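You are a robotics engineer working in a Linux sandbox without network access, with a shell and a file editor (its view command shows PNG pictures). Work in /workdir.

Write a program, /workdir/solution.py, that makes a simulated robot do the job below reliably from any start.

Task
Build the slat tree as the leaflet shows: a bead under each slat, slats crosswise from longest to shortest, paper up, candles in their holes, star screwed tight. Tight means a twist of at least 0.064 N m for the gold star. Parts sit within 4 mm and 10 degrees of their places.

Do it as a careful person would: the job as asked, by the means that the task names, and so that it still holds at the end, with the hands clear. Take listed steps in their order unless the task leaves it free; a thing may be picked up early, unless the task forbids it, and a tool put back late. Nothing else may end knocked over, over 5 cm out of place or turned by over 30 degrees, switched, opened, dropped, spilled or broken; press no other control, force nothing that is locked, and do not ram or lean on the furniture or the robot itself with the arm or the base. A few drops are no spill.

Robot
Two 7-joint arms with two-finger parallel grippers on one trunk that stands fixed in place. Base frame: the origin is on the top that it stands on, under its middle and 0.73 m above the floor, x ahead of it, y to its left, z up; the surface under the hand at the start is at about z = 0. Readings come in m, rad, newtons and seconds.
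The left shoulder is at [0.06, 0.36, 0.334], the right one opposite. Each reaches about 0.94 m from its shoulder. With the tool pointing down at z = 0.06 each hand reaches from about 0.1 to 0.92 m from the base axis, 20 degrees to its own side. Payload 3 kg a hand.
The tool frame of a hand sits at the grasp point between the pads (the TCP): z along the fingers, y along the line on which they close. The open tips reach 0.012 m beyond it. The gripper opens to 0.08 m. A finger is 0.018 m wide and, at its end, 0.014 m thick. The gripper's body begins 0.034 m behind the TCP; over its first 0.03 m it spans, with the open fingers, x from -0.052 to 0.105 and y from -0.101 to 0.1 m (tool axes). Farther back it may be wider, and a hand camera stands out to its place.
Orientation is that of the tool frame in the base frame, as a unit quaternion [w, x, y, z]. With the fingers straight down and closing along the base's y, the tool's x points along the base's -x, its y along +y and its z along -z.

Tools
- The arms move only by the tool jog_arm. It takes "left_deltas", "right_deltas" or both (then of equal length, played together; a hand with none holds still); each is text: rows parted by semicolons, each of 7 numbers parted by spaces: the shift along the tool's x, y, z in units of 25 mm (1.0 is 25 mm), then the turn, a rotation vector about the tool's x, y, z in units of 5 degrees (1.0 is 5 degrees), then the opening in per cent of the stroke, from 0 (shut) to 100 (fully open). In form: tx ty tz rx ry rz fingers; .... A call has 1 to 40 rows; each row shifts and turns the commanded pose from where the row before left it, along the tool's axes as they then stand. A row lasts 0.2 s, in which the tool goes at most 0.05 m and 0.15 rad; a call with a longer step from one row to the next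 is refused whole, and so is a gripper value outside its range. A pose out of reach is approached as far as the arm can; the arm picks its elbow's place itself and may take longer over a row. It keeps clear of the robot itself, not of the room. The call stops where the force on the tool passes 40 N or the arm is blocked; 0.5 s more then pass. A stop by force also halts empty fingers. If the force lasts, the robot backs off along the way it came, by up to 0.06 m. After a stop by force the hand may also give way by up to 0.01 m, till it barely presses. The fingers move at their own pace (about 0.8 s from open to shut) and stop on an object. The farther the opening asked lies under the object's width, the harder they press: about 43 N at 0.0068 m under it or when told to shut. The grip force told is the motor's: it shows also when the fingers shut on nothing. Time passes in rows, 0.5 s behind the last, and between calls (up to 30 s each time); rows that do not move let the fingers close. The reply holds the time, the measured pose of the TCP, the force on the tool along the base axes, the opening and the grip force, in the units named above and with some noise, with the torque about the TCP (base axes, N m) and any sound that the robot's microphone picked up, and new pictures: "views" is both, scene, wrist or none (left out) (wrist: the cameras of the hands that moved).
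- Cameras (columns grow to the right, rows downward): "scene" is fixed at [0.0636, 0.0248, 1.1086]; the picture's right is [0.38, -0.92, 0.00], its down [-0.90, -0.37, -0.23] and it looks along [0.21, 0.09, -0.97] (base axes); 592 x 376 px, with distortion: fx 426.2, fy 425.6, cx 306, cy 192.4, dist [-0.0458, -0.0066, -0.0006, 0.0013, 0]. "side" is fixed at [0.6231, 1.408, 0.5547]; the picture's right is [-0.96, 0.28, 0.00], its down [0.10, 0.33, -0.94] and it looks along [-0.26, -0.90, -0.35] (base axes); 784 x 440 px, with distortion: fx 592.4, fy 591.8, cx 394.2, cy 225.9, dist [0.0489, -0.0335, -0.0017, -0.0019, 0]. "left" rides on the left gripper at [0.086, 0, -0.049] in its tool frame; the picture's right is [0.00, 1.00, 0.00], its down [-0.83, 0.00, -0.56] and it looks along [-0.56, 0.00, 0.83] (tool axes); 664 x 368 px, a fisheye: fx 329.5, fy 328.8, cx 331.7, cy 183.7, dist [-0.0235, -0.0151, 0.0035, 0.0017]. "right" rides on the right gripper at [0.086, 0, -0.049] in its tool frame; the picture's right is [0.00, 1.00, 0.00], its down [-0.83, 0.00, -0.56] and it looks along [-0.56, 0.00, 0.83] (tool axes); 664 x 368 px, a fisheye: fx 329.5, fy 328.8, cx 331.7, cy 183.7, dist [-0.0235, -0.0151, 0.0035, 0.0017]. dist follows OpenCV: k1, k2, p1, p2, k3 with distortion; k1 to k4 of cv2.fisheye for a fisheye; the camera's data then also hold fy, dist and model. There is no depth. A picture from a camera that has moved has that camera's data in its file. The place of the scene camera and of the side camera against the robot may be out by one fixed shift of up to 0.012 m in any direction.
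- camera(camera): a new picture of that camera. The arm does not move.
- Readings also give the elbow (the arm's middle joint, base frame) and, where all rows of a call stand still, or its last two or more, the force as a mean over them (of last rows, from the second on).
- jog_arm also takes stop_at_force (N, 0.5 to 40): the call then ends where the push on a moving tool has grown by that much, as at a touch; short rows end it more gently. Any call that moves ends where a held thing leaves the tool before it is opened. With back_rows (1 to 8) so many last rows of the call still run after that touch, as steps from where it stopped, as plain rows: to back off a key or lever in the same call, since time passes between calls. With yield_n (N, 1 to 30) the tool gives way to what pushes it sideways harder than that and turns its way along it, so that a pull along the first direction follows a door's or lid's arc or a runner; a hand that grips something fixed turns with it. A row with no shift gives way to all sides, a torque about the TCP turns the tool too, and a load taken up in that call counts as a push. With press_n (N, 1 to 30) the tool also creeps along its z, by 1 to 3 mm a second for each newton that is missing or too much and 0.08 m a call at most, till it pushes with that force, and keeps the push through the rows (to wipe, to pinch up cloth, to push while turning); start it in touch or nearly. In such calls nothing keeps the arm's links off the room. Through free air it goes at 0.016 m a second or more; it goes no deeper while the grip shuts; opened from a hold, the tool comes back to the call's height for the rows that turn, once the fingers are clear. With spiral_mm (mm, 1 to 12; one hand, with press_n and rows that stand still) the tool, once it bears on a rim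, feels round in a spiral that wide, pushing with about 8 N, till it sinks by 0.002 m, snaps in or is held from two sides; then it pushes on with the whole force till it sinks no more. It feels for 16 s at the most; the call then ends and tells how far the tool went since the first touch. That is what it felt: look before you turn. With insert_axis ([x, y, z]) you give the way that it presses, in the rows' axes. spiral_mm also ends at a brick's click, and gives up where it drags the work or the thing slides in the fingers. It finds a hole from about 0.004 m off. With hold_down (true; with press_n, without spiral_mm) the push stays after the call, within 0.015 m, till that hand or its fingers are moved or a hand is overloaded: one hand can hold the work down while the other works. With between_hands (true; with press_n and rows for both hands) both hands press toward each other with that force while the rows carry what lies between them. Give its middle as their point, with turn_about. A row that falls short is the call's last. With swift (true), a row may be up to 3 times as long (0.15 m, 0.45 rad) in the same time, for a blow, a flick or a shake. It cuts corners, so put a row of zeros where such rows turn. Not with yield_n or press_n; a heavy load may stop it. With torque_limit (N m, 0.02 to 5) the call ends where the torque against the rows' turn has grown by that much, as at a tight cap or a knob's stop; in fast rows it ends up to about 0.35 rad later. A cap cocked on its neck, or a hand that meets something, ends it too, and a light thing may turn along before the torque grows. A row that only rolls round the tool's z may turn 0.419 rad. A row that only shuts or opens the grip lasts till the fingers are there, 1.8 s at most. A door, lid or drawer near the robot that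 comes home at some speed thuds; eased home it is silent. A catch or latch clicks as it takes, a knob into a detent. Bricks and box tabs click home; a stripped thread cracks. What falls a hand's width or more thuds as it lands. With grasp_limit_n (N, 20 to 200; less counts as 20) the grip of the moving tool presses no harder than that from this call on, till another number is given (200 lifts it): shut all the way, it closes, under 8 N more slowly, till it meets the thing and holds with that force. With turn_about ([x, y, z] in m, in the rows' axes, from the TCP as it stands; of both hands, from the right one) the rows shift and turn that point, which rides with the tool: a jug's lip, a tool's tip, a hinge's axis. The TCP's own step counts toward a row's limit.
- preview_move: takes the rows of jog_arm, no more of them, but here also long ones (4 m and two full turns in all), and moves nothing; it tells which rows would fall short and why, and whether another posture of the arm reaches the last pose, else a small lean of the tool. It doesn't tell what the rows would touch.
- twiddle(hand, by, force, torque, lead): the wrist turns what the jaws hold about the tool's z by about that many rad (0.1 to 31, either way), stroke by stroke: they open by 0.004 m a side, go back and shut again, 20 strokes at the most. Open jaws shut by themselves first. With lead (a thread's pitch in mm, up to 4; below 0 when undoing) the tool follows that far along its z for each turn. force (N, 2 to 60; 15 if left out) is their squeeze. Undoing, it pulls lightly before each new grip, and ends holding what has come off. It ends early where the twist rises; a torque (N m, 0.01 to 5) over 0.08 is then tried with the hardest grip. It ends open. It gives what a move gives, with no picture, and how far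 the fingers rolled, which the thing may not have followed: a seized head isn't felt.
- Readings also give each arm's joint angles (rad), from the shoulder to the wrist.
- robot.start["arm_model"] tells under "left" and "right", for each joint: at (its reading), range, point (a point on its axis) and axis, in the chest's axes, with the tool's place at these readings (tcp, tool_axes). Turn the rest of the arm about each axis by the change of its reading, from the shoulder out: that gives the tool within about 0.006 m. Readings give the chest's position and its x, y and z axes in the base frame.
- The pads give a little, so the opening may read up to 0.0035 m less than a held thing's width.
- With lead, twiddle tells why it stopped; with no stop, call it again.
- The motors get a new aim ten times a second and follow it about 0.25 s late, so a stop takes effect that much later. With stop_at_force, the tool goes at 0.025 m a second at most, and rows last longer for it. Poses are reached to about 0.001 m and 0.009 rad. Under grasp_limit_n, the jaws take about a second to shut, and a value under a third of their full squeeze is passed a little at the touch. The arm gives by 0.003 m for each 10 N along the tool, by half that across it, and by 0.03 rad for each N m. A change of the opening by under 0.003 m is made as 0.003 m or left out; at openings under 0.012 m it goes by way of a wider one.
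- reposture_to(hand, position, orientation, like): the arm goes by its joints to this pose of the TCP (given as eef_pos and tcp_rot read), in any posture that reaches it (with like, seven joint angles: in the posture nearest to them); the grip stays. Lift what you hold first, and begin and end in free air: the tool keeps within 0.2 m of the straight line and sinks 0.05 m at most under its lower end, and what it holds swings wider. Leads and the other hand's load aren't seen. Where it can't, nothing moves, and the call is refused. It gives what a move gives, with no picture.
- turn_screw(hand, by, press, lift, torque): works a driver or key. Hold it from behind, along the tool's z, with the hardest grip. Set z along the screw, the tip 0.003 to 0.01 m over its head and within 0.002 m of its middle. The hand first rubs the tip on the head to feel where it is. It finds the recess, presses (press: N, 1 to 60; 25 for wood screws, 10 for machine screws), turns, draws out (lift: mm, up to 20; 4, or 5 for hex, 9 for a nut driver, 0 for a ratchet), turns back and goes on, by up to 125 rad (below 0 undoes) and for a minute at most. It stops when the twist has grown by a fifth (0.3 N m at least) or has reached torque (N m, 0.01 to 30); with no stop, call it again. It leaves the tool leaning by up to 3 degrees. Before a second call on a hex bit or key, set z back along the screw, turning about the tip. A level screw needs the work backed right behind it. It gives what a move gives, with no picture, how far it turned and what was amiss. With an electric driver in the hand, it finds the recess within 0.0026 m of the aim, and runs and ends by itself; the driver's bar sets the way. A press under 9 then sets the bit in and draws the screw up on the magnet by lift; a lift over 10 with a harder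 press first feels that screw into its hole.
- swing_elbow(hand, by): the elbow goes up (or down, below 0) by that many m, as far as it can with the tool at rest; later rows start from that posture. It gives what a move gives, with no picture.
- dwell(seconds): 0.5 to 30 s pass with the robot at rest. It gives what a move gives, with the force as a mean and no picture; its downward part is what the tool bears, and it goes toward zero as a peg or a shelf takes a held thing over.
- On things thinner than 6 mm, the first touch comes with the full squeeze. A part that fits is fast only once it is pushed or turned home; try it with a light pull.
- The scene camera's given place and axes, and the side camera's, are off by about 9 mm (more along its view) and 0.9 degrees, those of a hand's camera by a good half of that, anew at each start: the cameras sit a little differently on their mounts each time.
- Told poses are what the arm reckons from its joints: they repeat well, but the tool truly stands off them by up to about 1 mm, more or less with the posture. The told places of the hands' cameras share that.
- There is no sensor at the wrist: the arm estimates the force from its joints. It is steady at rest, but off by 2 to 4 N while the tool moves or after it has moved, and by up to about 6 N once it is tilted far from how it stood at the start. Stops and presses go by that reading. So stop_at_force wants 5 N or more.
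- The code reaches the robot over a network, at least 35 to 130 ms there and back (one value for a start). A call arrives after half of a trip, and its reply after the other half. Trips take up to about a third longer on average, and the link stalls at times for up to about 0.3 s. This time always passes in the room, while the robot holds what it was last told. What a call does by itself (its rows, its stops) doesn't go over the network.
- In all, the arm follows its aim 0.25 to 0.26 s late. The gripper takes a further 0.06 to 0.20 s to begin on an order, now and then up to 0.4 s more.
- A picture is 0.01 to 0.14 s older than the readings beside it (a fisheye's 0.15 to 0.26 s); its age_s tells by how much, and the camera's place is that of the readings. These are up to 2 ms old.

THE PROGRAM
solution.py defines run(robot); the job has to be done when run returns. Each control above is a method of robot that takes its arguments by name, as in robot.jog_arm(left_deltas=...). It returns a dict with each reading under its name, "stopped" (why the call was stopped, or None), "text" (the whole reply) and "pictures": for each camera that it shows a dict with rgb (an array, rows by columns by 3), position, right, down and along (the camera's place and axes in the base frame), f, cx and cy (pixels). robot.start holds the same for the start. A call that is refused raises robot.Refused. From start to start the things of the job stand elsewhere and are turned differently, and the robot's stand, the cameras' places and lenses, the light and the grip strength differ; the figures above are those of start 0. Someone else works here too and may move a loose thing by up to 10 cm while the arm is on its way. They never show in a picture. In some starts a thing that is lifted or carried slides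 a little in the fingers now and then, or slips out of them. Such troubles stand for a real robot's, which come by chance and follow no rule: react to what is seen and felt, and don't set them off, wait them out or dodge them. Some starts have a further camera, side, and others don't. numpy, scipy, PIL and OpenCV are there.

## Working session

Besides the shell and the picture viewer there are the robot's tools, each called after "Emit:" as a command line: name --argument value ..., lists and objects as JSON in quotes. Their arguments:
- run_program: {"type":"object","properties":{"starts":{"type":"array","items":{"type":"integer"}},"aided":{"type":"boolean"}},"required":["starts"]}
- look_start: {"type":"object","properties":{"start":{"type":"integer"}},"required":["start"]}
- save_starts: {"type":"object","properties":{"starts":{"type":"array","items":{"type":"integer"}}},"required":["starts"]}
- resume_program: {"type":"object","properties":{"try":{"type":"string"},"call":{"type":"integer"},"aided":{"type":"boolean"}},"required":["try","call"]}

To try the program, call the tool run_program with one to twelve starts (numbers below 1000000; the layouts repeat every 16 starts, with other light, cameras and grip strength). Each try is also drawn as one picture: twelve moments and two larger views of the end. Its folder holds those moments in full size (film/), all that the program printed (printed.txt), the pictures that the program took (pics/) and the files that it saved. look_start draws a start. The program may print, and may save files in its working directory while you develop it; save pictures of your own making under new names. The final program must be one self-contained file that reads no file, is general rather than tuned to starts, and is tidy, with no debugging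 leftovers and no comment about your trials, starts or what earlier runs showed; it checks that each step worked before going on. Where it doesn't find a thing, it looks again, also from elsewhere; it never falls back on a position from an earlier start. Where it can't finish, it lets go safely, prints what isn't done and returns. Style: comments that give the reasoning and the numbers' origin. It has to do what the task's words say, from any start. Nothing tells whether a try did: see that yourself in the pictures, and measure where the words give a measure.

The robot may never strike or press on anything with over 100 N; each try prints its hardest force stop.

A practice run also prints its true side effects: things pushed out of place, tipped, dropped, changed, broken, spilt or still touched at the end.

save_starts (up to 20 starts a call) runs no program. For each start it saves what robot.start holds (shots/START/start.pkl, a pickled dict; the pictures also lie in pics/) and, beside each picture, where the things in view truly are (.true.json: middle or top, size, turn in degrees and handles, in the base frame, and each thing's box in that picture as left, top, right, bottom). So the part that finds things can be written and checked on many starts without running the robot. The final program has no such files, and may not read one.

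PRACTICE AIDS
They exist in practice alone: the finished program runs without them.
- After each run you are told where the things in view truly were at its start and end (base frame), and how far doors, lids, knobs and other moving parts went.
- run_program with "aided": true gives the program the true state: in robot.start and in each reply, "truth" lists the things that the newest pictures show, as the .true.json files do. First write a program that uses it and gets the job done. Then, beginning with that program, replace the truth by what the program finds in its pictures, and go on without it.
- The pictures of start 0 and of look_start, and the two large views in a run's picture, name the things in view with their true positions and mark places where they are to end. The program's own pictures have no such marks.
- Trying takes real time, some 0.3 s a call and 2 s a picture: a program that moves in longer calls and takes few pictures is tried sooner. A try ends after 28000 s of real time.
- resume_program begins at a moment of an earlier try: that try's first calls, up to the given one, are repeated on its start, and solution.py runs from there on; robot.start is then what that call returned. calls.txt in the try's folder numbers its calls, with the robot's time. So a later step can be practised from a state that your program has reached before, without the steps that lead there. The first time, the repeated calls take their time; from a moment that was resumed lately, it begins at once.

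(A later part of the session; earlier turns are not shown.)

```bash
cd /workdir && cat src/60_scene.py
```

```text
# ---------------------------------------------------------------------------------------------
# Where things are
# ---------------------------------------------------------------------------------------------

MOUNTS = leeway(6, 6, 0.5, 0.5)  # the data sheet's play of a hand camera on its mount
SEATED = leeway(1, 0.7, 1, 3)  # a part's play on the rod


def pinched(hand):
    """The play of a thing between the pads."""
    return leeway((4, 1.2), 3, (hand.load.cant, 10), hand.load.cant, hand.pose)


class Scene:
    """The robot's latest readings and what is known of the things. A thing without a pose is missing."""

    def __init__(self, robot):
        self.robot, self.readings = robot, robot.start
        self.hands = [Hand(name, self) for name in ("left", "right")]
        self.leaflet, self.foot, self.rack, self.star = Leaflet(), Foot(), Rack(), Star()
        self.beads, self.candles = [Bead() for _ in range(6)], [Candle() for _ in range(6)]
        self.slats = [Slat(length) for length in SLAT_LENGTHS]
        self.everything = [self.foot, self.rack, *self.slats, *self.beads, self.star, *self.candles]
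        self.stack = []  # the beads and slats on the rod, from the bottom up
        self.lit = {}  # the candle in each hole, by (slat, socket)
        self.calibrated = False

    def call(self, method, **arguments):
        self.readings = getattr(self.robot, method)(**arguments)
        return self.readings["stopped"]

    def holder(self, thing):
        return next((hand for hand in self.hands if hand.load is thing), None)

    def known(self):
        return [thing for thing in (self.leaflet, *self.everything) if thing.pose is not None]

    def missing(self):
        return [thing for thing in self.everything if thing.pose is None]

    def star_is_on(self):
        return self.star.pose is not None and self.on_rod(self.star, Foot.stud - 0.001)

    def on_rod(self, thing, below):
        local = inv(self.foot.pose) @ thing.pose
        return bool(norm(local[:2, 3]) < 0.004 and local[2, 3] < below)

    def tree(self):
        parts = [self.foot, *self.stack, *self.lit.values(), *[self.star] * self.star_is_on()]
        return [part for part in parts if not self.holder(part)]

    def spare(self, things):
        """Those that are found and not yet on the tree; first what a hand holds, then the nearest to the tree."""
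        things = [thing for thing in things if thing.pose is not None and thing not in self.tree()]
        return sorted(things, key=lambda thing: (not self.holder(thing), norm(thing.place - self.foot.place)))

    def seat(self, level):
        """The place of the stack's part number `level`. The longest slat lies left to right, as the leaflet shows."""
        height = Foot.top + 0.0268 * (level // 2) + (0.0209 if level % 2 else 0.0074)
        return self.foot.pose @ shift(z=height) @ turn("z", 90 + 90 * (level // 2))

    def holes(self):
        return [(slat, socket) for slat in self.slats for socket in slat.sockets]

    def turn_tree(self, by):
        """Notes a turn of so many degrees, clockwise."""
        pivot = pose(self.foot.place)
        for part in self.tree():
            part.pose = pivot @ turn("z", -by) @ inv(pivot) @ part.pose

    def tree_heading(self):
        """Once all slats are on, they show it better than the rod, which they hide."""
        yaw = heading(self.foot.pose)
        if len(self.stack) < 12:
            return yaw
        return yaw + np.mean([wrap(heading(slat.pose) - yaw, 90) for slat in self.slats])

    def ground(self):
        return moved(self.leaflet.pose, Leaflet.ground)

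    def stands(self):
        return [box for hand in self.hands for box in hand.arm.stand]

    def built(self, count=6, candles=False):
        """The solid that so many slats will make on the rod."""
        seats = [(slat, self.seat(2 * i + 1)) for i, slat in enumerate(self.slats[:count])]
        return sum([moved(seat, slat.solid) for slat, seat in seats]
                   + [moved(seat @ pose(socket), Candle.solid)
                      for slat, seat in seats for socket in slat.sockets if candles], [])

    def coming(self, thing):
        """What will be on the tree by the time a loose thing's turn comes, with 6 mm to spare."""
        count = 6
        if thing in self.slats:
            count = self.slats.index(thing)
        elif thing in self.beads:
            count = (len(self.stack) + 1) // 2 + self.spare(self.beads).index(thing)
        return grown(self.built(count, candles=thing is self.star), 0.006)

    def obstacles(self, skip=()):
        things = [thing for thing in self.known() if thing not in skip and not self.holder(thing)]
        return POLE + moved(self.leaflet.pose, Leaflet.room) + [box for thing in things for box in thing.body()]

    # ----- things in pictures -----

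    def confirm(self, thing, views, spread, reach=10):
        """Fits a thing near where it should be. If it doesn't show there, its pose stays as it was."""
        before = thing.pose
        fit([([thing], spread)], views, self.known(), reach)
        found = match([thing], views, self.known())
        if found.share < thing.sure - 0.1 or found.seen < 0.1:
            thing.pose = before
        return thing.pose is not before

    def arrange(self):
        """Sets the tree's parts where its build puts them. Only the star, and a slat's turn in its play, are free."""
        before = self.foot.pose
        self.foot.pose = shift(*before[:2, 3], BOARD) @ turn("z", self.tree_heading())
        if self.star in self.tree():
            place = carry(self.foot.pose @ inv(before), self.star.place)
            self.star.pose = pose(place) @ turn("z", heading(self.star.pose))
        for level, part in enumerate(self.stack):
            part.pose = pose(self.seat(level)[:3, 3]) @ turn("z", heading(part.pose))
        for (slat, socket), candle in self.lit.items():
            candle.pose = slat.pose @ pose(socket)

    def fit_tree(self, views, groups=(), mounts=(), tilt=0.3):
        """Fits the tree as these pictures show it, arm errors and all; each slat with its candles has a little play."""
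        self.arrange()
        parts = self.tree()
        before = [part.pose for part in parts]
        slats = [([slat, *(candle for hole, candle in self.lit.items() if hole[0] is slat)], leeway(0.25, 0.2, tilt, 2))
                 for slat in self.stack[1::2]]
        fit([(parts, leeway(4, 0.7, 0.1, 1)), *slats, *groups], views, self.known(), reach=10, mounts=mounts)
        if match([self.foot, *self.stack], views, self.known()).share < 0.6:
            for part, T in zip(parts, before):
                part.pose = T
            raise Trouble("the tree isn't where it was")

    def choose(self, thing, seeds, views, spread, bar=0.0):
        """Takes the seed from which the thing fits best without lying in something else, if it fits well.

        The bar is below 0 where the thing is expected anyway.
        """
        best, winner = thing.sure + bar, None
        for thing.pose in seeds:
            fit([([thing], spread)], views, self.known())
            found = match([thing], views, self.known())
            shows = found.seen > min(0.5, thing.glimpse * len(views)) and (found.whole or bar < 0)
            if found.share > best and shows and not self.overlaps(thing):
                best, winner = found.share, thing.pose
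                if best > thing.sure + 0.1:
                    break
        thing.pose = winner
        return winner is not None

    def overlaps(self, thing):
        """By more than the solids' coarseness. The rod goes through things, and candles stand in their holes."""
        skip = [thing, self.foot, self.rack, *(self.slats if thing in self.candles else self.candles)]
        if thing in (self.leaflet, self.foot):
            return False
        return solid_gaps(thing.pose[None], thing.solid, self.obstacles(skip) + self.ground())[0] < -0.006

    def propped(self, thing):
        """Whether it touches a neighbour or the board's edge, and so may lean."""
        x, y, _ = carry(inv(self.leaflet.pose) @ thing.pose, thing.points()).T
        inward = np.minimum(x - Leaflet.board[0][0], Leaflet.board[1][1] - np.abs(y))
        on_edge = inward.min() < 0.005 and inward.max() > -0.005
        return on_edge or solid_gaps(thing.pose[None], thing.solid, self.obstacles([thing]))[0] < 0.002

    def settle(self, thing, views):
        """What lies nearly flat on board or table is taken to lie flat, which makes its place surer."""
        nearly = 1 if self.propped(thing) else 3
        for ground, rest in itertools.product((BOARD, 0), thing.rests):
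            normals = (thing.pose @ thing.twins)[:, :3, :3] @ rest[2, :3]
            normal = normals[normals[:, 2].argmax()]
            height = ground + rest[2, 3]
            if angle(normal, UP) < nearly * thing.flat and abs(thing.place[2] - height) < 0.001 * (1 + nearly):
                thing.pose = pose((*thing.place[:2], height), pointing(UP, normal)[:3, :3].T @ thing.pose[:3, :3])
                fit([([thing], STANDING)], views, self.known(), reach=3)
                return STANDING
        return LEANING

    def search(self, thing, views):
        """Poses on board and table where something of the thing's colour and footprint shows."""
        solid = self.obstacles(self.tree() if thing is self.foot and thing.pose is not None else [thing])
        for rest in thing.rests:
            height = BOARD + carry(rest, thing.outlines[0].points)[:, 2].mean()
            for T in Plan(views, self.leaflet, thing.colour, height, solid).search(thing, rest, 25):
                yield shift(z=BOARD) @ T

    def find_again(self, thing, views):
        """A loose thing, near where it lay or else anywhere in these pictures; unless its place is hidden in them."""
        spread = leeway(20, 2, 6, 30)
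        if match([thing], views, self.known()).seen < thing.glimpse + 0.1:
            return
        if not (self.choose(thing, [thing.pose], views, spread, -0.1)
                or self.choose(thing, self.search(thing, views), views, spread)):
            raise Trouble(f"the {thing.name} isn't where it was")
        self.settle(thing, views)

    def find_held(self, hand, views):
        """How a thing sits in the fingers now: it may have slid along the pads, or swung between them."""
        thing, tool = hand.load, hand.pose
        slips = [np.eye(4), *(turn("y", swing) for swing in (12, -12, 25, -25)),
                 *(shift(x / 1000, 0, z / 1000) for x in (0, 8, -8, 16, -16) for z in (0, 6))]
        if not self.choose(thing, (tool @ slip @ hand.grip for slip in slips), views, pinched(hand), -0.1):
            thing.pose = tool @ hand.grip
            return False
        hand.grip = inv(tool) @ thing.pose
        return True

    def place_tree(self, seeds, views):
        """Moves the foot, with all that is on it, to whichever of the seeds fits best."""
        before, parts = self.foot.pose, self.tree()[1:] if self.foot.pose is not None else []
        local = [inv(before) @ part.pose for part in parts]

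        def stand(place):
            self.foot.pose = place
            for part, T in zip(parts, local):
                part.pose = place @ T

        best, winner = 0.5, before
        for seed in seeds:
            stand(seed)
            fit([([self.foot, *parts], STANDING)], views, self.known())
            share = match([self.foot, *parts], views, self.known()).share
            if share > best + 0.01:
                best, winner = share, self.foot.pose
        stand(winner)
        if winner is before:
            raise Trouble("the tree's foot isn't to be seen")

    def tree_seeds(self, views):
        """Slats hide the foot, so once there are any, the lowest and the highest are searched at their own heights."""
        slats = self.stack[1::2]
        for slat in slats[:1] + slats[1:][-1:]:
            for T in Plan(views, self.leaflet, slat.colour, slat.place[2] + 0.006, []).search(slat, np.eye(4), 5):
                yaw = heading(self.foot.pose) + wrap(heading(T) - heading(slat.pose), 180)
                yield shift(*T[:2, 3], BOARD) @ turn("z", yaw)
        for place in list(self.search(self.foot, views))[:3] if not slats else ():
            yield from (place @ turn("z", yaw) for yaw in (0, 30, -30))

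    def find_foot(self, views):
        """If the tree has been moved, its parts have gone along. The rod's square repeats every 90 degrees."""
        if self.foot.pose is not None:
            with contextlib.suppress(Trouble):
                return self.fit_tree(views)
        self.place_tree(list(self.tree_seeds(views)), views)
        if not self.stack[1:]:
            self.foot.pose = pose(self.foot.place) @ turn("z", wrap(heading(self.foot.pose), 90))

    def other_places(self, thing):
        """Where a missing thing may be apart from the ground: on the rod, or in a hole."""
        if isinstance(thing, Candle):
            racked = [] if self.rack.pose is None else [self.rack.pose @ shift(x, 0, 0.0005) for x in Rack.sockets]
            return racked + [shift(z=z) @ slat.pose @ pose(socket) for slat, socket in self.holes() for z in (0, 0.005)
                             if slat in self.stack]
        if thing is self.star and len(self.stack) == 12:
            return [self.foot.pose @ shift(z=z) @ turn("z", yaw) for z in (0.2, 0.205) for yaw in range(0, 180, 20)]
        if thing in self.next_parts():
            seat = self.seat(len(self.stack))
            rod_end = shift(z=BOARD + Foot.shoulder - seat[2, 3]) @ seat
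            jammed = [rod_end @ turn("y", tilt) for tilt in range(-30, 31, 6)]
            return [shift(z=z) @ seat for z in np.arange(0, BOARD + Foot.stud + 0.01 - seat[2, 3], 0.012)] + jammed
        return []

    def next_parts(self):
        level = len(self.stack)
        return [] if level == 12 else [self.slats[level // 2]] if level % 2 else self.beads

    def review(self, views):
        """Checks each loose thing, and searches for the missing. A candle stays in its hole unless plainly gone."""
        self.find_foot(views)
        shown = {hole: match([candle], views, self.known()) for hole, candle in self.lit.items()}
        self.lit = {hole: self.lit[hole] for hole, found in shown.items() if found.share > 0.3 or found.seen < 1}
        fixed = [self.foot, *self.stack, *self.lit.values()]
        free = [thing for thing in self.everything if thing not in fixed and not self.holder(thing)]
        spreads = {self.rack: STANDING, **dict.fromkeys(self.candles, UPRIGHT)}
        doubts = {}
        for thing in free:
            doubts[thing] = [] if thing.pose is None else [thing.pose]
            self.choose(thing, doubts[thing], views, spreads.get(thing, LEANING), bar=0.1)
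        for thing in free:
            bar = -0.1 * (thing in self.candles)
            if thing.pose is None and not self.choose(thing, self.other_places(thing), views, UPRIGHT, bar):
                seeds = itertools.chain(doubts[thing], self.search(thing, views))
                self.choose(thing, seeds, views, STANDING if thing is self.rack else LEANING)
        lying = [thing for thing in self.spare(free) if thing not in (self.rack, *self.candles)]
        groups = [([thing], self.settle(thing, views)) for thing in lying]
        if not self.calibrated:
            self.calibrated = True
            groups.append(([self.foot], STANDING))
            fit(groups, views, self.known(), reach=4, mounts=[(hand.camera, MOUNTS) for hand in self.hands])
            self.review(views + [view for hand in self.hands for view in self.calibrate_closely(hand, groups)])
        self.take_stock()

    def take_stock(self):
        """Counts as placed what is within the task's 4 mm and 10 degrees of its place."""
        seat = self.seat(len(self.stack))
        for part in self.spare(self.next_parts()):
            turned = 0 if isinstance(part, Bead) else abs(wrap(heading(part.pose) - heading(seat), 180))
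            tilted = angle(part.pose[:3, 2], UP)
            if norm(part.place - seat[:3, 3]) < 0.004 and max(tilted, turned) < 10 and not self.holder(part):
                self.stack.append(part)
                break
        for (slat, socket), candle in itertools.product(self.holes(), self.spare(self.candles)):
            if slat in self.stack and not self.holder(candle) and angle(candle.pose[:3, 2], UP) < 10:
                off = candle.place - carry(slat.pose, socket)
                if norm(off[:2]) < 0.004 and abs(off[2]) < 0.008:  # the job presses home what stands high
                    self.lit[slat, socket] = candle

    # ----- looking around -----

    def fit_leaflet(self, seed, views):
        """Along with the cameras' mounts, from their told places."""
        for hand in self.hands:
            hand.camera.correction[:] = np.eye(4)
        self.leaflet.pose = seed
        for reach in (24, 10):
            fit([([self.leaflet], STANDING)], views, reach=reach, mounts=[(hand.camera, MOUNTS) for hand in self.hands])
        return match([self.leaflet], views)

    def leaflet_seeds(self, view):
        shifts = np.array(list(itertools.product(np.arange(-0.12, 0.14, 0.008), np.arange(-0.16, 0.16, 0.008), [0])))
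        for y in (-0.3, 0, 0.3):
            self.leaflet.pose = shift(0.5, view.pose[1, 3] + y, BOARD)
            yield sweep(self.leaflet, view, shifts)

    def find_leaflet(self):
        """The leaflet tells where board and walls are. Till then the hands stay high, the elbows over the shoulders."""
        for hand in self.hands:
            hand.move(shift(z=0.42 - hand.pose[2, 3]) @ hand.pose, step=0.04)
        views = []
        for x, y in ((0.34, 0.35), (0.42, 0.18), (0.46, 0.34)):
            for hand in self.hands:
                hand.reposture(hand.arm.postures((shift(x, hand.side * y, 0.42) @ downward())[None])[0][0, 0])
                views.append(hand.look())
            seeds = [seed for view in views for seed in self.leaflet_seeds(view)]
            found = self.fit_leaflet(max(seeds, key=lambda seed: np.prod(self.fit_leaflet(seed, views)[:2])), views)
            if found.share > Leaflet.sure and found.seen > 0.5:
                return views
        self.leaflet.pose = None
        raise Trouble("the leaflet isn't to be seen")

    def calibrate(self, views):
        """A first fit of the cameras' mounts, on the leaflet; and their colour casts, by the board's middle colour."""
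        self.fit_leaflet(self.leaflet.pose, views)
        grid = itertools.product(np.arange(-0.33, 0, 0.02), np.arange(-0.42, 0.42, 0.02), [0])
        board = carry(self.leaflet.pose, list(grid))
        for hand in self.hands:
            seen = [(view, view.project(board)) for view in views if view.camera is hand.camera]
            colours = np.concatenate([view.read(pixels)[view.shows(pixels)] for view, pixels in seen])
            hand.camera.tint[:] *= np.median(colours / colours[:, 1:2], axis=0)

    def calibrate_closely(self, hand, groups):
        """Over the rod only the wrist rolls: the arm's own errors stay the same, and near and far things both show."""
        over = hand.over(self.foot.place + 0.245 * UP)
        middle, views = (hand.arm.low[6] + hand.arm.high[6]) / 2, []
        hand.other.park()
        for roll in (-2.1, 0, 2.1) if over else ():
            if hand.travel(np.r_[over.posture[:6], middle + roll]):
                views.append(hand.look())
        if len(views) == 3:
            fit(groups, views, self.known(), reach=5, mounts=[(hand.camera, leeway(1.5, 1.5, 0.3, 0.3))])
        return views

    def survey(self):
        """Each hand looks at its half of the board from four sides; then, for what is missing, from elsewhere."""
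        views = self.find_leaflet() if self.leaflet.pose is None else []
        rounds = ([(-0.2, 0.2, 0.42, *side) for side in ((0, 30), (80, 10), (160, 20), (-80, 25))],
                  [(-0.4, 0.1, 0.4, 0, 40), (-0.4, 0.45, 0.4, 0, 30),
                   (0, 0.42, 0.38, 40, 20), (-0.17, 0.08, 0.36, 90, -10)])
        for looks in rounds:
            for hand in self.hands:
                hand.other.park()
                for x, y, distance, yaw, lean in looks:
                    target = carry(self.leaflet.pose, (x, hand.side * y, 0))
                    views.append(hand.look_at(target, distance, hand.side * yaw, lean))
            views = [view for view in views if view]
            if not self.calibrated:
                self.calibrate(views)
            self.review(views)
            if not self.missing():
                return
```

```bash
cd /workdir && cat src/50_motion.py
```

```text
# ---------------------------------------------------------------------------------------------
# Moving a hand clear of everything known
# ---------------------------------------------------------------------------------------------

class Trouble(Exception):
    """A step didn't work. The job looks at things anew and tries it again."""


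# The scene camera's pole stands between the arms, with a bracket that reaches forward.
POLE = (drum(0.05, (0, 0.06)) + block((-0.03, 0.03), (-0.03, 0.03), (0, 1.1))
        + block((0, 0.065), (-0.035, 0.035), (0.05, 0.2)))
CAMERA = shift(0.086, 0, -0.049) @ turn("y", -34)  # in the tool frame; it looks along its z
SPARE = 0.013  # the fingers open this much wider than what they take or let go
Reach = collections.namedtuple("Reach", "cost index tool high posture")


class Hand:
    def __init__(self, name, scene):
        self.name, self.scene = name, scene
        self.arm = Arm(name, scene.robot.start)
        self.opening = 0.08
        self.load, self.grip, self.width = None, None, 0.0  # the thing held, its pose in the tool frame, its width
        self.camera = Camera(np.eye(4), np.array([1.08, 1, 0.84]))
        self.side = np.sign(self.arm.shoulder[1])
        self.bias, self.sightings = np.zeros(3), 0.1 * np.eye(6, 7)  # the TCP reading's error, and the equations for it
        self.failures = np.zeros((0, 7))  # postures from which a step went wrong
        self.bumps = np.zeros((0, 3))  # where the TCP was heading when the arm met something unknown
        # Where it waits while the other hand works: high up, and on the open side also swung out.
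        rest = shift(-0.24, 0.74, 0.42) @ downward(128) if name == "left" else shift(0.4, -0.33, 0.54) @ downward()
        self.rest = self.arm.postures(rest[None])[0][0, 0]

    @property
    def other(self):
        return next(hand for hand in self.scene.hands if hand is not self)

    @property
    def q(self):
        return np.array(self.scene.readings[f"{self.name}_joint angles"])

    @property
    def gap(self):
        return self.scene.readings[f"{self.name}_finger_gap"]

    @property
    def pose(self):
        rotation = Rotation.from_quat(np.roll(self.scene.readings[f"{self.name}_tcp_rot"], -1))
        return pose(self.scene.readings[f"{self.name}_eef_pos"] + self.bias, rotation.as_matrix())

    @property
    def roll(self):
        """Degrees that the wrist stands from the middle of its range, counted the way that tightens a screw."""
        sense = np.sign(self.arm.axes[6] @ self.arm.tool[:3, 2])
        return sense * np.degrees(self.q[6] - (self.arm.low[6] + self.arm.high[6]) / 2)

    @property
    def grasp(self):
        return Grasp(0, inv(self.grip), self.width)

    def front(self):
        """The fingers as they stand, with what they hold."""
        return fingers(self.gap) + (moved(self.grip, self.load.solid) if self.load else [])

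    def shape(self):
        return moved(self.pose, PALM + self.front())

    def reconcile(self, picture):
        """The TCP reads a steady millimetre off from where the camera's told place puts it.

        Least squares part that error, which is fixed in the room, from the mount's, which turns with the tool.
        """
        off = picture["position"] - carry(self.pose, CAMERA[:3, 3]) + self.bias
        self.sightings = np.r_[self.sightings, np.c_[np.eye(3), self.pose[:3, :3], off]]
        self.bias = np.linalg.lstsq(self.sightings[:, :6], self.sightings[:, 6], rcond=None)[0][:3]

    def view(self, picture):
        blockers = POLE + moved(self.pose, fingers(self.gap)) + moved(self.other.pose, PALM + fingers(self.other.gap))
        for hand in self.scene.hands:
            links = zip(hand.arm.balls(hand.q[None])[0], hand.arm.radii, hand.arm.link)
            blockers += hand.arm.stand + [(pose(centre), np.full(3, 0.9 * radius)) for centre, radius, link in links
                                          if hand is not self or link < 4]
        return View(picture, self.camera, blockers)

    def look(self):
        """A picture may be 0.26 s old, so the hand rests first."""
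        self.scene.call("dwell", seconds=0.5)
        picture = self.scene.robot.camera(camera=self.name)["pictures"][self.name]
        self.reconcile(picture)
        return self.view(picture)

    def look_at(self, target, distance, yaw, lean, avoid=()):
        """A picture of the target from about that side, or None if the arm can't get there."""
        changes = list(itertools.product((0, 20, -20, 40, -40), (0, 10, -10)))
        cameras = [downward(yaw + a, lean + b) @ CAMERA for a, b in changes]
        tools = np.array([pose(target - distance * T[:3, 2], T[:3, :3]) @ inv(CAMERA) for T in cameras])
        solid = self.scene.obstacles() + self.other.shape() + list(avoid)
        costs = [abs(a) / 20 + abs(b) / 10 for a, b in changes]
        reach = next(self.reaches(tools, costs, self.front(), np.zeros(3), solid, self.other.q), None)
        if not reach or not self.travel(reach.posture):
            return None
        view = self.look()
        view.blockers += moved(self.pose, self.front())
        return view

    # ----- clearances -----

    def hand_gaps(self, tools, front, solid):
        """The palm keeps 3 mm more than the fingers, as small turns move its ends farther.

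        The robot itself stops the hand some 15 mm from a column.
        """
        return np.min([solid_gaps(tools, PALM, solid + self.scene.ground()) - 0.003, solid_gaps(tools, front, solid),
                       solid_gaps(tools, PALM + front, self.scene.stands(), far=0.055) - 0.013], axis=0)

    def arm_gaps(self, q, front, solid, partner):
        """Room of the links, and of the hand from both arms. Links keep 10 mm more, for the elbow's play.

        The robot itself stops some 25 mm from the other arm's shoulder and upper arm.
        """
        arm, other = self.arm, self.other.arm
        balls, tools, outer = arm.balls(q), arm.tools(q), arm.link >= 4
        solid = solid + self.scene.ground() + other.stand + moved(other.tools(partner[None])[0], PALM)
        gaps = [ball_gaps(balls[:, arm.link > 0], arm.radii[arm.link > 0], solid) - 0.01,
                ball_gaps(balls[:, outer], arm.radii[outer], arm.stand) - 0.01]
        others = np.broadcast_to(other.balls(partner[None]), balls.shape)
        for own, centres, radii in ((outer, balls[:, arm.link < 2], arm.radii[arm.link < 2]),
                                    (arm.link > 0, others, other.radii + 0.03 * (other.link < 2))):
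            between = norm(balls[:, own, None] - centres[:, None], axis=-1) - arm.radii[own, None] - radii
            local = np.einsum("nbi,nij->nbj", centres - tools[:, None, :3, 3], tools[:, :3, :3])
            gaps += [between.min(axis=(1, 2)) - 0.01, ball_gaps(local, radii, PALM + front) - 0.01]
        return np.min(gaps, axis=0)

    def reaches(self, tools, costs, front, rise, solid, partner=None):
        """Ways to stand at one of `tools` and move straight by `rise` from there, roughly best first."""
        partner = self.other.rest if partner is None else partner
        costs, shares, swings = np.array(costs), (0, 0.15, 0.35, 0.65, 1), (0.0, 0.7, -0.7, 1.4, -1.4)
        lines = np.repeat(tools[None], len(shares), axis=0)
        lines[..., :3, 3] += np.reshape(shares, (-1, 1, 1)) * rise
        left = np.nonzero(solid_gaps(tools, front, self.scene.ground(), far=0.002) > 0.0005)[0]
        left, found = left[np.argsort(costs[left], kind="stable")], []
        for first in range(0, len(left), 48):
            batch = left[first:first + 48]
            while found and found[0].cost < costs[batch[0]] + 6:  # an easy way costs about 3 more than its tool pose
                yield found.pop(0)
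            room = np.ones(len(batch))
            for line in lines:
                room = np.minimum(room, self.hand_gaps(line[batch], front, solid))
                batch, room = batch[room > 0.001], room[room > 0.001]
            if not len(batch):
                continue
            q, good = self.arm.postures(tools[batch], swings)
            solved = np.nonzero(good)[0]
            q, index, room = q[good], batch[solved], room[solved]
            if not len(q):
                continue
            cost = costs[index] + 0.012 / (room + 0.002) + self.arm.strain(q)[0]
            room = self.arm_gaps(q, front, solid, partner)
            for line in lines[2::2]:
                q, good = self.arm.solve(q, line[index], rounds=8)
                room = np.minimum(room, np.where(good, self.arm_gaps(q, front, solid, partner), -1))
            cost += 0.03 / (np.abs(room) + 0.01) + self.arm.strain(q)[0] + 0.15 * np.abs(q - self.q).max(axis=1)
            failures = (np.abs(q[:, None] - self.failures).max(axis=-1) < 0.3).sum(axis=1)
            found += [Reach(cost[i] + 4 * failures[i], index[i], tools[index[i]], lines[-1, index[i]], q[i])
                      for i in np.nonzero((room > 0) & (failures < 3))[0]]
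            found.sort(key=lambda reach: reach.cost)
        yield from found

    def over(self, point, rise=0.0):
        """The best way to stand straight over a point with room for the wrist to roll, or None."""
        tools = np.array([pose(point) @ downward(yaw) for yaw in range(0, 360, 90)])
        return next(self.reaches(tools, np.zeros(4), SWEEP, rise * UP, self.scene.obstacles(self.scene.tree())), None)

    def roomiest(self, steps):
        """Of some short steps in the tool's axes, the one that leaves the arm the most room."""
        q, good = self.arm.solve(np.array([self.q] * len(steps)), self.pose @ steps)
        return steps[np.argmax(good + self.path_gaps(q) - 0.01 * self.arm.strain(q)[0])]

    def failed(self, posture, text):
        """The trouble to raise. Other postures are then preferred, so that the next try goes differently."""
        self.failures = np.r_[self.failures, [posture]]
        return Trouble(text)

    # ----- long moves, by the joints -----

    def path_gaps(self, q):
        front, solid, tools = self.front(), self.scene.obstacles(), self.arm.tools(q)
        solid = solid + self.other.shape()
        return np.min([self.hand_gaps(tools, front, solid), self.arm_gaps(q, front, solid, self.other.q),
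                       solid_gaps(tools, front, self.scene.ground()),
                       norm(tools[:, None, :3, 3] - self.bumps, axis=-1).min(axis=1, initial=1) - 0.08], axis=0)

    def route(self, goal, margin, detours, banned):
        """The quickest chain of joint-space lines that keeps the margin, by raised postures and random detours."""
        ends = np.array([self.q, goal])
        tools = self.arm.tools(ends)
        seeds, vias, random = [], [], np.random.default_rng(detours)
        for q, tool in zip(ends, tools):
            outward = unit((tool[:3, 3] - self.arm.shoulder) * [1, 1, 0])
            for height, out in itertools.product((0.0, 0.2, 0.31, 0.38), (0, 0.1, -0.1)):
                seeds.append(q)
                vias.append(pose(out * outward + UP * max(height - tool[2, 3], 0.02)) @ tool)
        for share in random.uniform(-0.5, 1.5, detours).clip(0, 1):
            seeds.append(ends[0] + share * (ends[1] - ends[0]))
            away = random.normal(size=3) * random.choice((0.03, 0.08, 0.15))
            vias.append(shift(*away[:2], abs(away[2])) @ self.arm.tools(seeds[-1][None])[0])
        eases = 0.15 * (np.arange(len(vias)) % 2)[:, None]
        vias, good = self.arm.solve(np.array(seeds), np.array(vias), rounds=15, ease=eases)
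        between = np.linspace(*ends, 7)
        # High up, near and far, on bearings between the ends', with their rolls or one between.
        middle = np.array([(q[0] + q[2], raised, 0, bent, 0, wrist, roll)
                           for q in between for roll in (q[6], *ends[:, 6])
                           for raised, bent, wrist in ((-0.24, 2.11, 1.27), (-0.69, 2.53, 1.3))])
        nodes = np.concatenate([ends, vias[good], np.clip(middle, self.arm.low + 0.1, self.arm.high - 0.1)])
        room = self.path_gaps(nodes)

        def needed(points):  # less near the two ends, which may well lie close to things
            away = norm(points[:, None] - tools[:, :3, 3], axis=-1)
            return np.minimum(margin, (room[:2] - 0.004 + 3 * margin * away).min(axis=1))

        def free(a, b):
            q = np.linspace(a, b, 4 + int(np.abs(b - a).max() / 0.04))
            points = self.arm.tools(q)[:, :3, 3]
            straight = np.linspace(points[0], points[-1], len(q))
            return (norm(points - straight, axis=1).max() < 0.16 and points[:, 2].min() > straight[:, 2].min() - 0.03
                    and (self.path_gaps(q) >= needed(points)).all())

        nodes = nodes[room >= needed(self.arm.tools(nodes)[:, :3, 3])]
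        times = 0.8 + 1.4 * np.abs(nodes[:, None] - nodes).max(axis=-1)  # seconds that reposture_to takes
        for refused in banned:
            alike = np.abs(nodes - refused).max(axis=1) < 0.05
            times[0, alike] = times[alike, 0] = np.inf
        checked = set()
        while True:
            before = csgraph.dijkstra(times, indices=1, return_predecessors=True, directed=False)[1]
            if before[0] < 0:
                return None
            chain = [0]
            while chain[-1] != 1:
                chain.append(before[chain[-1]])
            for a, b in zip(chain, chain[1:]):
                if (a, b) not in checked and not free(nodes[a], nodes[b]):
                    times[a, b] = times[b, a] = np.inf
                    break
                checked.add((a, b))
            else:
                return nodes[chain[1:]]

    def reposture(self, q):
        tool = self.arm.tools(q[None])[0]
        stopped = self.scene.call("reposture_to", hand=self.name, position=tool[:3, 3].tolist(), like=q.tolist(),
                                  orientation=np.roll(Rotation.from_matrix(tool[:3, :3]).as_quat(), 1).tolist())
        self.follow()
        if stopped:
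            at = self.pose[:3, 3]
            self.bumps = np.r_[self.bumps, [at + 0.03 * unit(tool[:3, 3] - at)]]
            raise Trouble(f"the {self.name} arm was stopped on its way: {stopped}")

    def edge_toward(self, q):
        """Goes up to 0.2 rad of the way to a posture by rows, which need less room than reposture_to asks for."""
        share = min(0.2 / np.abs(q - self.q).max(), 1)
        line = self.arm.tools(np.linspace(self.q, self.q + share * (q - self.q), 4))
        self.move(*(self.pose @ inv(line[0]) @ line[1:]), stop_at_force=15)

    def travel(self, goal):
        """Goes to a posture, and tells whether there was a free way. What the robot refuses is tried another way."""
        banned = []
        for attempt in range(12):
            if np.abs(goal - self.q).max() < 0.003:
                return True
            efforts = ((0.035, 0), (0.02, 0), (0.015, 40), (0.008, 100), (0.006, 400))  # margins and detours
            routes = (self.route(goal, *effort, banned) for effort in efforts)
            chain = next((chain for chain in routes if chain is not None), None)
            if chain is None:
                break
            try:
                for q in chain:
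                    self.reposture(q)
                return True
            except self.scene.robot.Refused:
                banned.append(q)
                if attempt % 4 == 3:
                    self.edge_toward(q)
                    banned = []
        self.failures = np.r_[self.failures, [goal]]
        return False

    def go(self, goal):
        if not self.travel(goal):
            raise Trouble(f"no free way for the {self.name} arm")

    def park(self):
        """If the other hand bars the way, that one goes first."""
        if np.abs(self.q - self.rest).max() > 0.15 and not self.travel(self.rest):
            self.other.go(self.other.rest)
            self.go(self.rest)

    # ----- short moves, in straight lines -----

    def rows(self, goals, step, degrees):
        rows, at = [], self.pose
        for goal in goals:
            start, count = at, int(max(np.divide(apart(at, goal), (step, degrees)))) + 1
            for share in np.arange(1, count + 1) / count:
                local = inv(at) @ blend(start, goal, share)
                rows.append([*local[:3, 3] / 0.025, *np.degrees(rotvec(local)) / 5])
                at = at @ local
        percent = 100 * self.opening / 0.08
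        return "; ".join(" ".join(f"{value:.5f}" for value in [*row, percent]) for row in rows or [[0] * 6])

    def move(self, *goals, step=0.015, degrees=8, **options):
        """Straight through the goals, so far in each row. With options that end it at a touch, tells if they did."""
        deltas = {f"{self.name}_deltas": self.rows(goals, step, degrees)}
        stopped = self.scene.call("jog_arm", views="none", **deltas, **options)
        self.follow()
        if goals and not options and (stopped or apart(self.pose, goals[-1])[0] > 0.005):
            raise self.failed(self.q, f"the {self.name} hand fell short: {stopped or 'out of reach'}")
        return stopped

    def spin(self, by, axis, rate=8, **options):
        """Rolls by so many degrees, `rate` in a row, about the upright line through the point `axis`."""
        pivot, tool = pose(axis), self.pose
        turns = np.linspace(0, by, int(abs(by) / rate) + 2)[1:]
        if "press_n" in options:  # a push takes about a second to build up
            turns = np.r_[np.zeros(4), turns]
        return self.move(*(pivot @ turn("z", -a) @ inv(pivot) @ tool for a in turns), degrees=rate + 0.1, **options)

    def set_fingers(self, opening):
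        if opening != self.opening:
            self.opening = opening
            self.move()

    def follow(self):
        """What the hand holds goes with it, unless it has left the fingers."""
        if self.load:
            self.load.pose = self.pose @ self.grip
            if self.gap < 0.004 or "left the tool" in (self.scene.readings["stopped"] or ""):
                lost, self.load.pose, self.load = self.load, None, None
                raise Trouble(f"the {lost.name} slipped out of the fingers")

    def take(self, thing, grasp):
        """Shuts the fingers, and tells by their gap whether they have it; the pads give by up to 3.5 mm."""
        self.set_fingers(0.0)
        if not grasp.width - 0.004 < self.gap < grasp.width + 0.002:
            self.set_fingers(grasp.width + SPARE)
            return False
        off = inv(self.pose) @ thing.pose @ grasp.tool
        centred = twist(np.r_[off[:3, 3], rotvec(off)] * [1, 0, 1, 0, 1, 0])  # the pads square it between them
        self.load, self.grip, self.width = thing, centred @ inv(grasp.tool), grasp.width
        return True

    def lift(self, high):
        """Toward `high`, as far as what the hand holds stays clear of the arm's column."""
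        line = np.array([blend(self.pose, high, share) for share in np.linspace(0.2, 1, 9)])
        clear = np.minimum.accumulate(solid_gaps(line, self.front(), self.arm.stand) > 0.008)
        self.move(line[max(clear.sum() - 1, 0)])

    def release(self, spare=SPARE):
        self.load = None
        self.set_fingers(self.width + spare)

    def let_go(self, rise, spare=SPARE):
        if self.load:
            self.release(spare)
        self.move(shift(z=rise) @ self.pose, stop_at_force=20)  # if it falls short, the next long move finds a way out
```

```bash
cd /workdir && cat src/70_fetch.py; cat tmp/h2.py; cat tmp/kall.sh; cat tmp/ed.py
```

```text
# ---------------------------------------------------------------------------------------------
# Getting a thing into the hand that can put it in its place
# ---------------------------------------------------------------------------------------------

# Where a thing is to go, from how far above it comes, and what gives way to it there.
Errand = collections.namedtuple("Errand", "seat rise yielding", defaults=[()])
Way = collections.namedtuple("Way", "cost hand grasp pick")
Spot = collections.namedtuple("Spot", "reach lying")


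class Fetcher:
    def __init__(self, scene):
        self.scene = scene
        self.troubles = 0  # how often in a row the present step has gone wrong

    def picks(self, hand, thing, grasps, solid):
        """Ways to take a thing where it lies: from above, or else along the fingers or from only just above.

        If it leans, the hand may stay up to 16 degrees nearer to level than it does; the pads then square it.
        """
        for width, group in itertools.groupby(grasps, key=lambda grasp: grasp.width):
            options, tried = [], set()
            for grasp in group:
                tool = thing.pose @ grasp.tool
                slope = np.degrees(np.arcsin(np.clip(tool[2, 1], -1, 1)))
                options.append((grasp, tool, grasp.cost))
                for cant in np.clip(slope, -16, 16) * np.array([0.5, 1]) if 6 < abs(slope) < 25 else thing.rolls:
                    canted = tool @ shift(z=0.007) @ turn("x", cant) @ shift(z=-0.007)
                    options.append((grasp, canted, grasp.cost + abs(cant) / 4 + 2 * (abs(slope) < 6)))
            group, tools, costs = (list(column) for column in zip(*options))
            tools, costs = np.array(tools), np.array(costs)
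            closing = tools[:, :3, 1]
            upward = unit(UP - closing * closing[:, 2:])
            rises = np.r_[0.06 * upward, -0.06 * tools[:, :3, 2], 0.025 * upward]
            tools, costs = np.r_[tools, tools, tools], np.r_[costs, costs + 4, costs + 8]
            for pick in hand.reaches(tools, costs, fingers(width + SPARE), rises, solid):
                if pick.index not in tried:
                    tried.add(pick.index)
                    yield Way(pick.cost, hand, group[pick.index % len(group)], pick)

    def put(self, hand, thing, grasp, errand):
        tools = errand.seat @ thing.twins @ grasp.tool
        return next(hand.reaches(tools, np.zeros(len(tools)), fingers(grasp.width + SPARE), errand.rise * UP,
                                 self.scene.obstacles([thing, *errand.yielding])), None)

    def best_way(self, thing, errand=None, solid=None):
        """The best way to take the thing. One that doesn't serve for the errand means a second grip, and costs more."""
        solid = self.scene.obstacles([thing]) if solid is None else solid
        grasps, ways = list(thing.grasps()), []
        for hand in self.scene.hands if errand else ():
            tried = []
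            for way in self.picks(hand, thing, [grasp for grasp in grasps if thing.serves(grasp.tool)], solid):
                if not any(np.allclose(twin, way.grasp.tool) for twin in tried):
                    tried += list(thing.twins @ way.grasp.tool)
                    put = self.put(hand, thing, way.grasp, errand)
                    if put:
                        ways.append(way._replace(cost=way.cost + put.cost))
                    if put or len(tried) > 20 * len(thing.twins):
                        break
        for hand in self.scene.hands if all(way.cost > 12 for way in ways) else ():
            usual = min((grasp for grasp in grasps if thing.serves(grasp.tool)), key=lambda grasp: grasp.cost)
            for way in itertools.islice(self.picks(hand, thing, grasps, solid), 1):
                stranded = errand and not self.put(hand.other, thing, usual, errand)
                ways.append(way._replace(cost=way.cost + (18 if stranded else 10)))
        return min(ways, key=lambda way: way.cost, default=None)

    def close_in(self, hand, thing, grasp, pick, tool):
        """Down to `tool` the way the pick was planned, and shut. A stop within 3 mm of it is the tips on the board."""
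        high = pose(pick.high[:3, 3] - pick.tool[:3, 3]) @ tool
        hand.move(high)
        hand.move(tool, stop_at_force=10)
        if apart(hand.pose, tool)[0] > 0.003 or not hand.take(thing, grasp):
            hand.move(high)
            raise hand.failed(pick.posture, f"the fingers missed the {thing.name}")
        return high

    def seize(self, thing, errand=None):
        """Grips a thing; tells the hand, and the pose it came from. Plans anew if a close look shows it elsewhere."""
        for _ in range(6):
            way = self.best_way(thing, errand)
            if way is None:
                self.unblock(thing)
                continue
            hand, planned = way.hand, thing.pose
            hand.other.park()
            hand.set_fingers(way.grasp.width + SPARE)
            if not hand.travel(way.pick.posture):
                continue
            self.scene.find_again(thing, [hand.look()])
            thing.pose = min(thing.pose @ thing.twins, key=lambda twin: apart(twin, planned)[1])
            distance, degrees = apart(planned, thing.pose)
            if distance < 0.004 and degrees < 8:
                return hand, self.close_in(hand, thing, way.grasp, way.pick, thing.pose @ inv(planned) @ way.pick.tool)
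        raise Trouble(f"the {thing.name} can't be taken")

    def pick_up(self, thing, errand=None):
        hand, high = self.seize(thing, errand)
        hand.lift(high)
        return hand

    def unblock(self, thing):
        """Lays aside a neighbour that keeps the fingers from the thing; failing that, pushes the thing out."""
        scene, start = self.scene, thing.pose
        gaps = {other: solid_gaps(start[None], thing.solid, other.body(), far=0.1)[0]
                for other in scene.spare([*scene.beads, *scene.slats, scene.star]) if other is not thing}
        for other in sorted(gaps, key=gaps.get)[:3]:
            in_the_way = gaps[other] < 0.1 and self.best_way(thing, solid=scene.obstacles([thing, other]))
            if in_the_way and self.best_way(other):
                return self.lay_aside(self.pick_up(other))
        for slide in self.slides(thing):
            helps = self.best_way(thing.at(pose(slide) @ start), solid=grown(scene.obstacles([thing]), 0.006))
            push = helps and self.push_for(thing, slide)
            if push:
                return self.push(thing, slide, *push)
        raise Trouble(f"the {thing.name} is out of both hands' reach")

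    def slides(self, thing):
        """Free level shifts: first short ones, and those along or across the thing, which go straight."""
        scene, points = self.scene, carry(thing.pose, thing.points())[:, :2]
        along = np.r_[np.linalg.svd(points - points.mean(axis=0), full_matrices=False)[2][0], 0]
        solids = scene.obstacles([thing]) + scene.stands(), scene.ground()
        choices = itertools.product((0.04, 0.07, 0.11, 0.15), range(0, 360, 30))
        for length, yaw in sorted(choices, key=lambda choice: choice[0] + 0.075 * (choice[1] % 90 > 0)):
            slide = carry(turn("z", yaw), length * along)
            line = np.array([pose(share * slide) @ thing.pose for share in np.linspace(0, 1, 9)])
            gaps = (solid_gaps(line, thing.solid, solid, far=0.004) for solid in solids)
            if all(gap.min() > gap[0] - 0.001 for gap in gaps):
                yield slide

    def touches(self, thing, ahead):
        """Costs and tool poses from which shut fingers, needing less room than open ones, can move a thing ahead.

        They stand 5 mm behind its middle, or 3 mm over its top.
        """
        points, leans = carry(thing.pose, thing.points()), (0, 7, -7, 15, -15, -25, 30, 45)
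        middle = np.r_[(points.min(axis=0) + points.max(axis=0))[:2] / 2, points[:, 2].min()]
        for yaw, lean, aside, height in itertools.product(range(0, 360, 90), leans, (0, 0.006, -0.006), (0.002, 0.006)):
            point = middle + aside * np.cross(UP, ahead) + height * UP
            tool = pinch(point, np.degrees(np.arctan2(ahead[1], ahead[0])) + yaw, lean, 0, -0.009 * np.sign(lean))
            backs = np.array([pose(-back * ahead) @ tool for back in np.arange(0.01, 0.16, 0.003)])
            clear = solid_gaps(backs, fingers(0), thing.body(), far=0.01) > 0.005
            yield abs(lean) / 15 + 300 * (abs(aside) + height) + (yaw % 180 > 0), backs[clear.argmax()]
        leans = (0, 15, -15, 30, -25, 45, -34, 56)
        for point, yaw, lean in itertools.product(thing.tops(ahead), range(0, 360, 5), leans):
            tool = pinch(point + 0.003 * UP, yaw, lean, 0, -0.009 * np.sign(lean))
            yield abs(lean) / 15 + 3 + 3 * (yaw % 15 > 0), tool

    def push_for(self, thing, slide):
        """A hand that can make the slide, and its way to the thing; or None."""
        scene, (costs, tools) = self.scene, zip(*self.touches(thing, unit(slide)))
        for hand in sorted(scene.hands, key=lambda hand: norm(hand.arm.shoulder - thing.place)):
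            reaches = hand.reaches(np.array(tools), costs, fingers(0), 0.05 * UP, scene.obstacles())
            for reach in itertools.islice(reaches, 60):
                starts = np.array([reach.tool, reach.high])
                ways = hand.reaches(starts, (0, 0), fingers(0), slide, scene.obstacles([thing]))
                if len({way.index for way in ways}) == 2:
                    return hand, reach
        return None

    def push(self, thing, slide, hand, reach):
        planned, on_top = thing.place, solid_gaps(reach.tool[None], fingers(0), thing.body())[0] < 0.004
        hand.other.park()
        hand.set_fingers(0.0)
        hand.go(reach.posture)
        self.scene.find_again(thing, [hand.look()])
        if norm(thing.place - planned) > 0.004:
            return
        hand.move(reach.high)
        touched = hand.move(shift(z=-0.009 * on_top) @ reach.tool, stop_at_force=6)
        start = shift(z=-0.002 * on_top) @ hand.pose  # about 7 N, by the arm's give
        if on_top or not touched:
            hand.move(start, pose(slide) @ start, stop_at_force=20)
            thing.pose = pose((hand.pose - start)[:3, 3] * [1, 1, 0]) @ thing.pose
        hand.move(pose(0.05 * UP - 0.004 * unit(slide)) @ hand.pose)
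        self.scene.find_again(thing, [hand.look()])

    def spot(self, hand, rests):
        """A way to lay what the hand holds on a free patch of the board, from where it can be taken by a usual grip.

        If the hand can't lean enough to lay it flat, it is set on an edge, from which it tips flat.
        """
        scene, thing, grasp = self.scene, hand.load, inv(hand.grip)
        tips = frames((0.009, hand.width / 2 + 0.021, TIP + 0.001))  # of the opened fingers
        points = np.r_[thing.points(), carry(grasp, tips)]
        solid, tools, costs, poses = scene.obstacles() + scene.coming(thing), [], [], []
        places = np.array(list(itertools.product(np.arange(-0.31, 0.1, 0.03), np.arange(-0.39, 0.4, 0.03), [0])))
        for rest, yaw in itertools.product(rests, range(0, 360, 45)):
            lying = turn("z", yaw) @ min(rest @ thing.twins, key=lambda T: (T @ grasp)[2, 2])
            ends = places[:, None] + carry(lying, points)
            inside = (ends[..., 0].min(axis=1) > -0.335) & (np.abs(ends[..., 1]).max(axis=1) < 0.43)
            spots = np.array([scene.leaflet.pose @ pose(place) for place in places[inside]])
            room = solid_gaps(spots @ lying, thing.solid, solid + scene.stands(), far=0.06)
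            spots, room = spots[room > 0.015], room[room > 0.015]
            for tip in (0, 15, -15, 30, -30):
                tool = lying @ grasp @ turn("y", tip)
                rise = 0.001 - carry(tool @ hand.grip, points)[:, 2].min()
                drop = rise + (tool @ hand.grip - lying)[2, 3]
                if drop < 0.012 and (tip == 0 or tool[2, 2] < (lying @ grasp)[2, 2]):
                    tools += list(spots @ shift(z=rise) @ tool)
                    costs += list(0.25 / room + 3 * np.abs(spots[:, 1, 3]) + 600 * drop)
                    poses += list(spots @ lying)
        reaches = hand.reaches(np.reshape(tools, (-1, 4, 4)), costs, fingers(hand.width + SPARE), 0.05 * UP, solid)
        spots = [Spot(reach, poses[reach.index]) for reach in itertools.islice(reaches, 40)]
        ways = ((spot, self.best_way(thing.at(spot.lying), solid=solid)) for spot in spots)
        return next((spot for spot, way in ways if way and way.grasp.cost < 8), spots[0] if spots else None)

    def lay_aside(self, hand, spot=None):
        thing = hand.load
        spot = spot or self.spot(hand, thing.rests[:thing.steady])
        if spot is None:
            raise Trouble(f"there is no room to lay the {thing.name} down")
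        hand.other.park()
        hand.go(spot.reach.posture)
        hand.move(spot.reach.tool, stop_at_force=6)
        hand.release()
        thing.pose = spot.lying
        hand.move(spot.reach.high)

    def meeting(self, giver):
        """Postures in which the giver offers the thing, high over the board, and the other hand can take it."""
        scene, thing, taker = self.scene, giver.load, giver.other
        offers = list(itertools.product((0.36, 0.43, 0.3), (0, 0.1, -0.1), (0, 25, -25), (45, 30, 60, 90)))
        tools = np.array([shift(x, y, 0.38) @ downward(90 * taker.side + yaw, -lean) for x, y, yaw, lean in offers])
        costs = [abs(lean - 45) / 30 + 3 * abs(y) for _, y, _, lean in offers]
        grasps = [grasp for grasp in thing.grasps() if thing.serves(grasp.tool)]
        best, tried = None, set()
        for offer in giver.reaches(tools, costs, giver.front(), np.zeros(3), scene.obstacles()):
            if offer.index in tried or best and offer.cost > best[0] - 2:
                continue
            tried.add(offer.index)
            takes = offer.tool @ giver.grip @ np.array([grasp.tool for grasp in grasps])
            solid = scene.obstacles() + moved(offer.tool, PALM + fingers(giver.width + SPARE))
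            take = next(taker.reaches(takes, [grasp.cost for grasp in grasps], fingers(grasps[0].width + SPARE),
                                      -0.07 * takes[:, :3, 2], solid, offer.posture), None)
            if take and (best is None or offer.cost + take.cost < best[0]):
                best = (offer.cost + take.cost, offer, take, grasps[take.index])
        return best

    def hand_over(self, giver, offer, take, grasp):
        scene, thing, taker = self.scene, giver.load, giver.other
        taker.park()
        giver.go(offer.posture)
        taker.set_fingers(grasp.width + SPARE)
        taker.go(take.posture)
        if not scene.find_held(giver, [giver.look(), taker.look()]):
            self.lay_aside(giver)
            raise Trouble(f"the {thing.name} has shifted in the fingers")
        scene.confirm(thing, [taker.look()], leeway(1.5, 1.5, 0.5, 0.5), reach=5)  # the two arms differ by 1 to 2 mm
        self.close_in(taker, thing, grasp, take, thing.pose @ grasp.tool)
        giver.release()
        giver.move(giver.pose @ shift(z=-0.08))
        giver.park()
        return taker

    def fetch(self, things, errand):
        """Brings one of the things over the errand's seat; returns the hand that holds it."""
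        scene = self.scene
        spare = scene.spare(things)
        if not spare:
            raise Trouble(f"no {things[0].name} is to be seen")
        thing = spare[0 if scene.holder(spare[0]) else self.troubles % len(spare)]
        for hand in scene.hands:
            if hand.load and hand.load is not thing:
                self.lay_aside(hand)
        for _ in range(4):
            hand = scene.holder(thing) or self.pick_up(thing, errand)
            put = thing.serves(hand.grasp.tool) and self.put(hand, thing, hand.grasp, errand)
            if put:
                hand.other.park()
                hand.go(put.posture)
                return hand
            if thing in scene.candles and thing.serves(hand.grasp.tool):  # laid down it would roll; the tree can turn
                raise Trouble(f"the candle's hole is out of the {hand.name} hand's reach")
            upright = [rest for rest in thing.rests[:thing.steady] if rest[2, 2] > 0.9]
            spot = upright and self.spot(hand, upright)
            meeting = not spot and self.meeting(hand)
            if meeting:
                self.hand_over(hand, *meeting[1:])
            else:
                self.lay_aside(hand, spot)
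        raise Trouble(f"the {thing.name} can't be brought to its place")
# surveys: true shares and false-positive levels
exec(open('/workdir/tmp/v.py').read())
import re,multiprocessing as mp
def surveys(run):
    L=open(f'/workdir/runs/{run}/log.txt').read().split('\n'); out=[]; cam=[]
    for l in L:
        m=re.match(r'   #(\d+) camera',l)
        if m: cam.append(int(m.group(1)))
        if l.startswith('STEP') or 'TROUBLE' in l: cam=[]
        if 'surveyed' in l: out.append((run,cam))
    return out
def load(run,ns):
    sc,v=rec(run,ns[-1],'after'); return sc,[rec(run,n,sc=sc)[1] for n in ns]
def one(c):
    run,ns=c; sc,V=load(run,ns); V=V[-8:] if ns[0]>20 else V[:10]; T={}; F={}
    for t in sc.spare(sc.everything[1:]):
        if not sc.holder(t):
            p=t.pose; fit([([t],UPRIGHT)],V,sc.known()); T.setdefault(t.name.split()[-1],[]).append(match([t],V,sc.known()).share); t.pose=p
    for t in (Bead(),Candle(),Star(),Slat(.08)):
        best=(0,0,0)
        for t.pose in sc.search(t,V):
            fit([([t],LEANING)],V,sc.known()); m=match([t],V,sc.known())
            if m.seen>.5 and m.whole and not sc.overlaps(t) and m.share>best[0]: best=(m.share,m.seen,(t.place*1000).round())
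        F[t.name.split()[-1]]=best
    return '%s/%d '%(run[4:],ns[-1])+' '.join('%s %.2f'%(k[:4],min(x)) for k,x in T.items())+' | FP '+' '.join('%s %.2f%s'%(k[:4],x[0],'/%.1f%s'%x[1:] if x[0]>.55 else '') for k,x in F.items())
if __name__=='__main__':
    runs=sys.argv[1:] or sorted(f.split('/')[-1] for f in glob.glob('/workdir/runs/041_start*'))
    C=[c for r in runs for c in surveys(r)[:2] if c[1]]
    with mp.Pool(2) as p: print('\n'.join(p.map(one,C,chunksize=1)))
#!/bin/bash
cd /workdir; export OMP_NUM_THREADS=1 OPENBLAS_NUM_THREADS=1
o=""; L=""; for a in "$@"; do case $a in -*) o="$o $a";; *) L="$L $a";; esac; done
echo ${L:-$(seq 0 15)} | tr ' ' '\n' | xargs -P2 -n1 python tmp/kin.py $o
def sub(f,a,b):
    import glob
    f=glob.glob('/workdir/src/%s*'%f)[0] if len(f)==2 else f
    s=open(f).read(); assert s.count(a)==1,(f,s.count(a),a); open(f,'w').write(s.replace(a,b))
def between(f,a,z,b):
    import glob
    f=glob.glob('/workdir/src/%s*'%f)[0] if len(f)==2 else f
    s=open(f).read(); assert s.count(a)==1,(f,s.count(a),a); i=s.index(a); j=s.index(z,i+1) if z else len(s); open(f,'w').write(s[:i]+b+s[j:])
```

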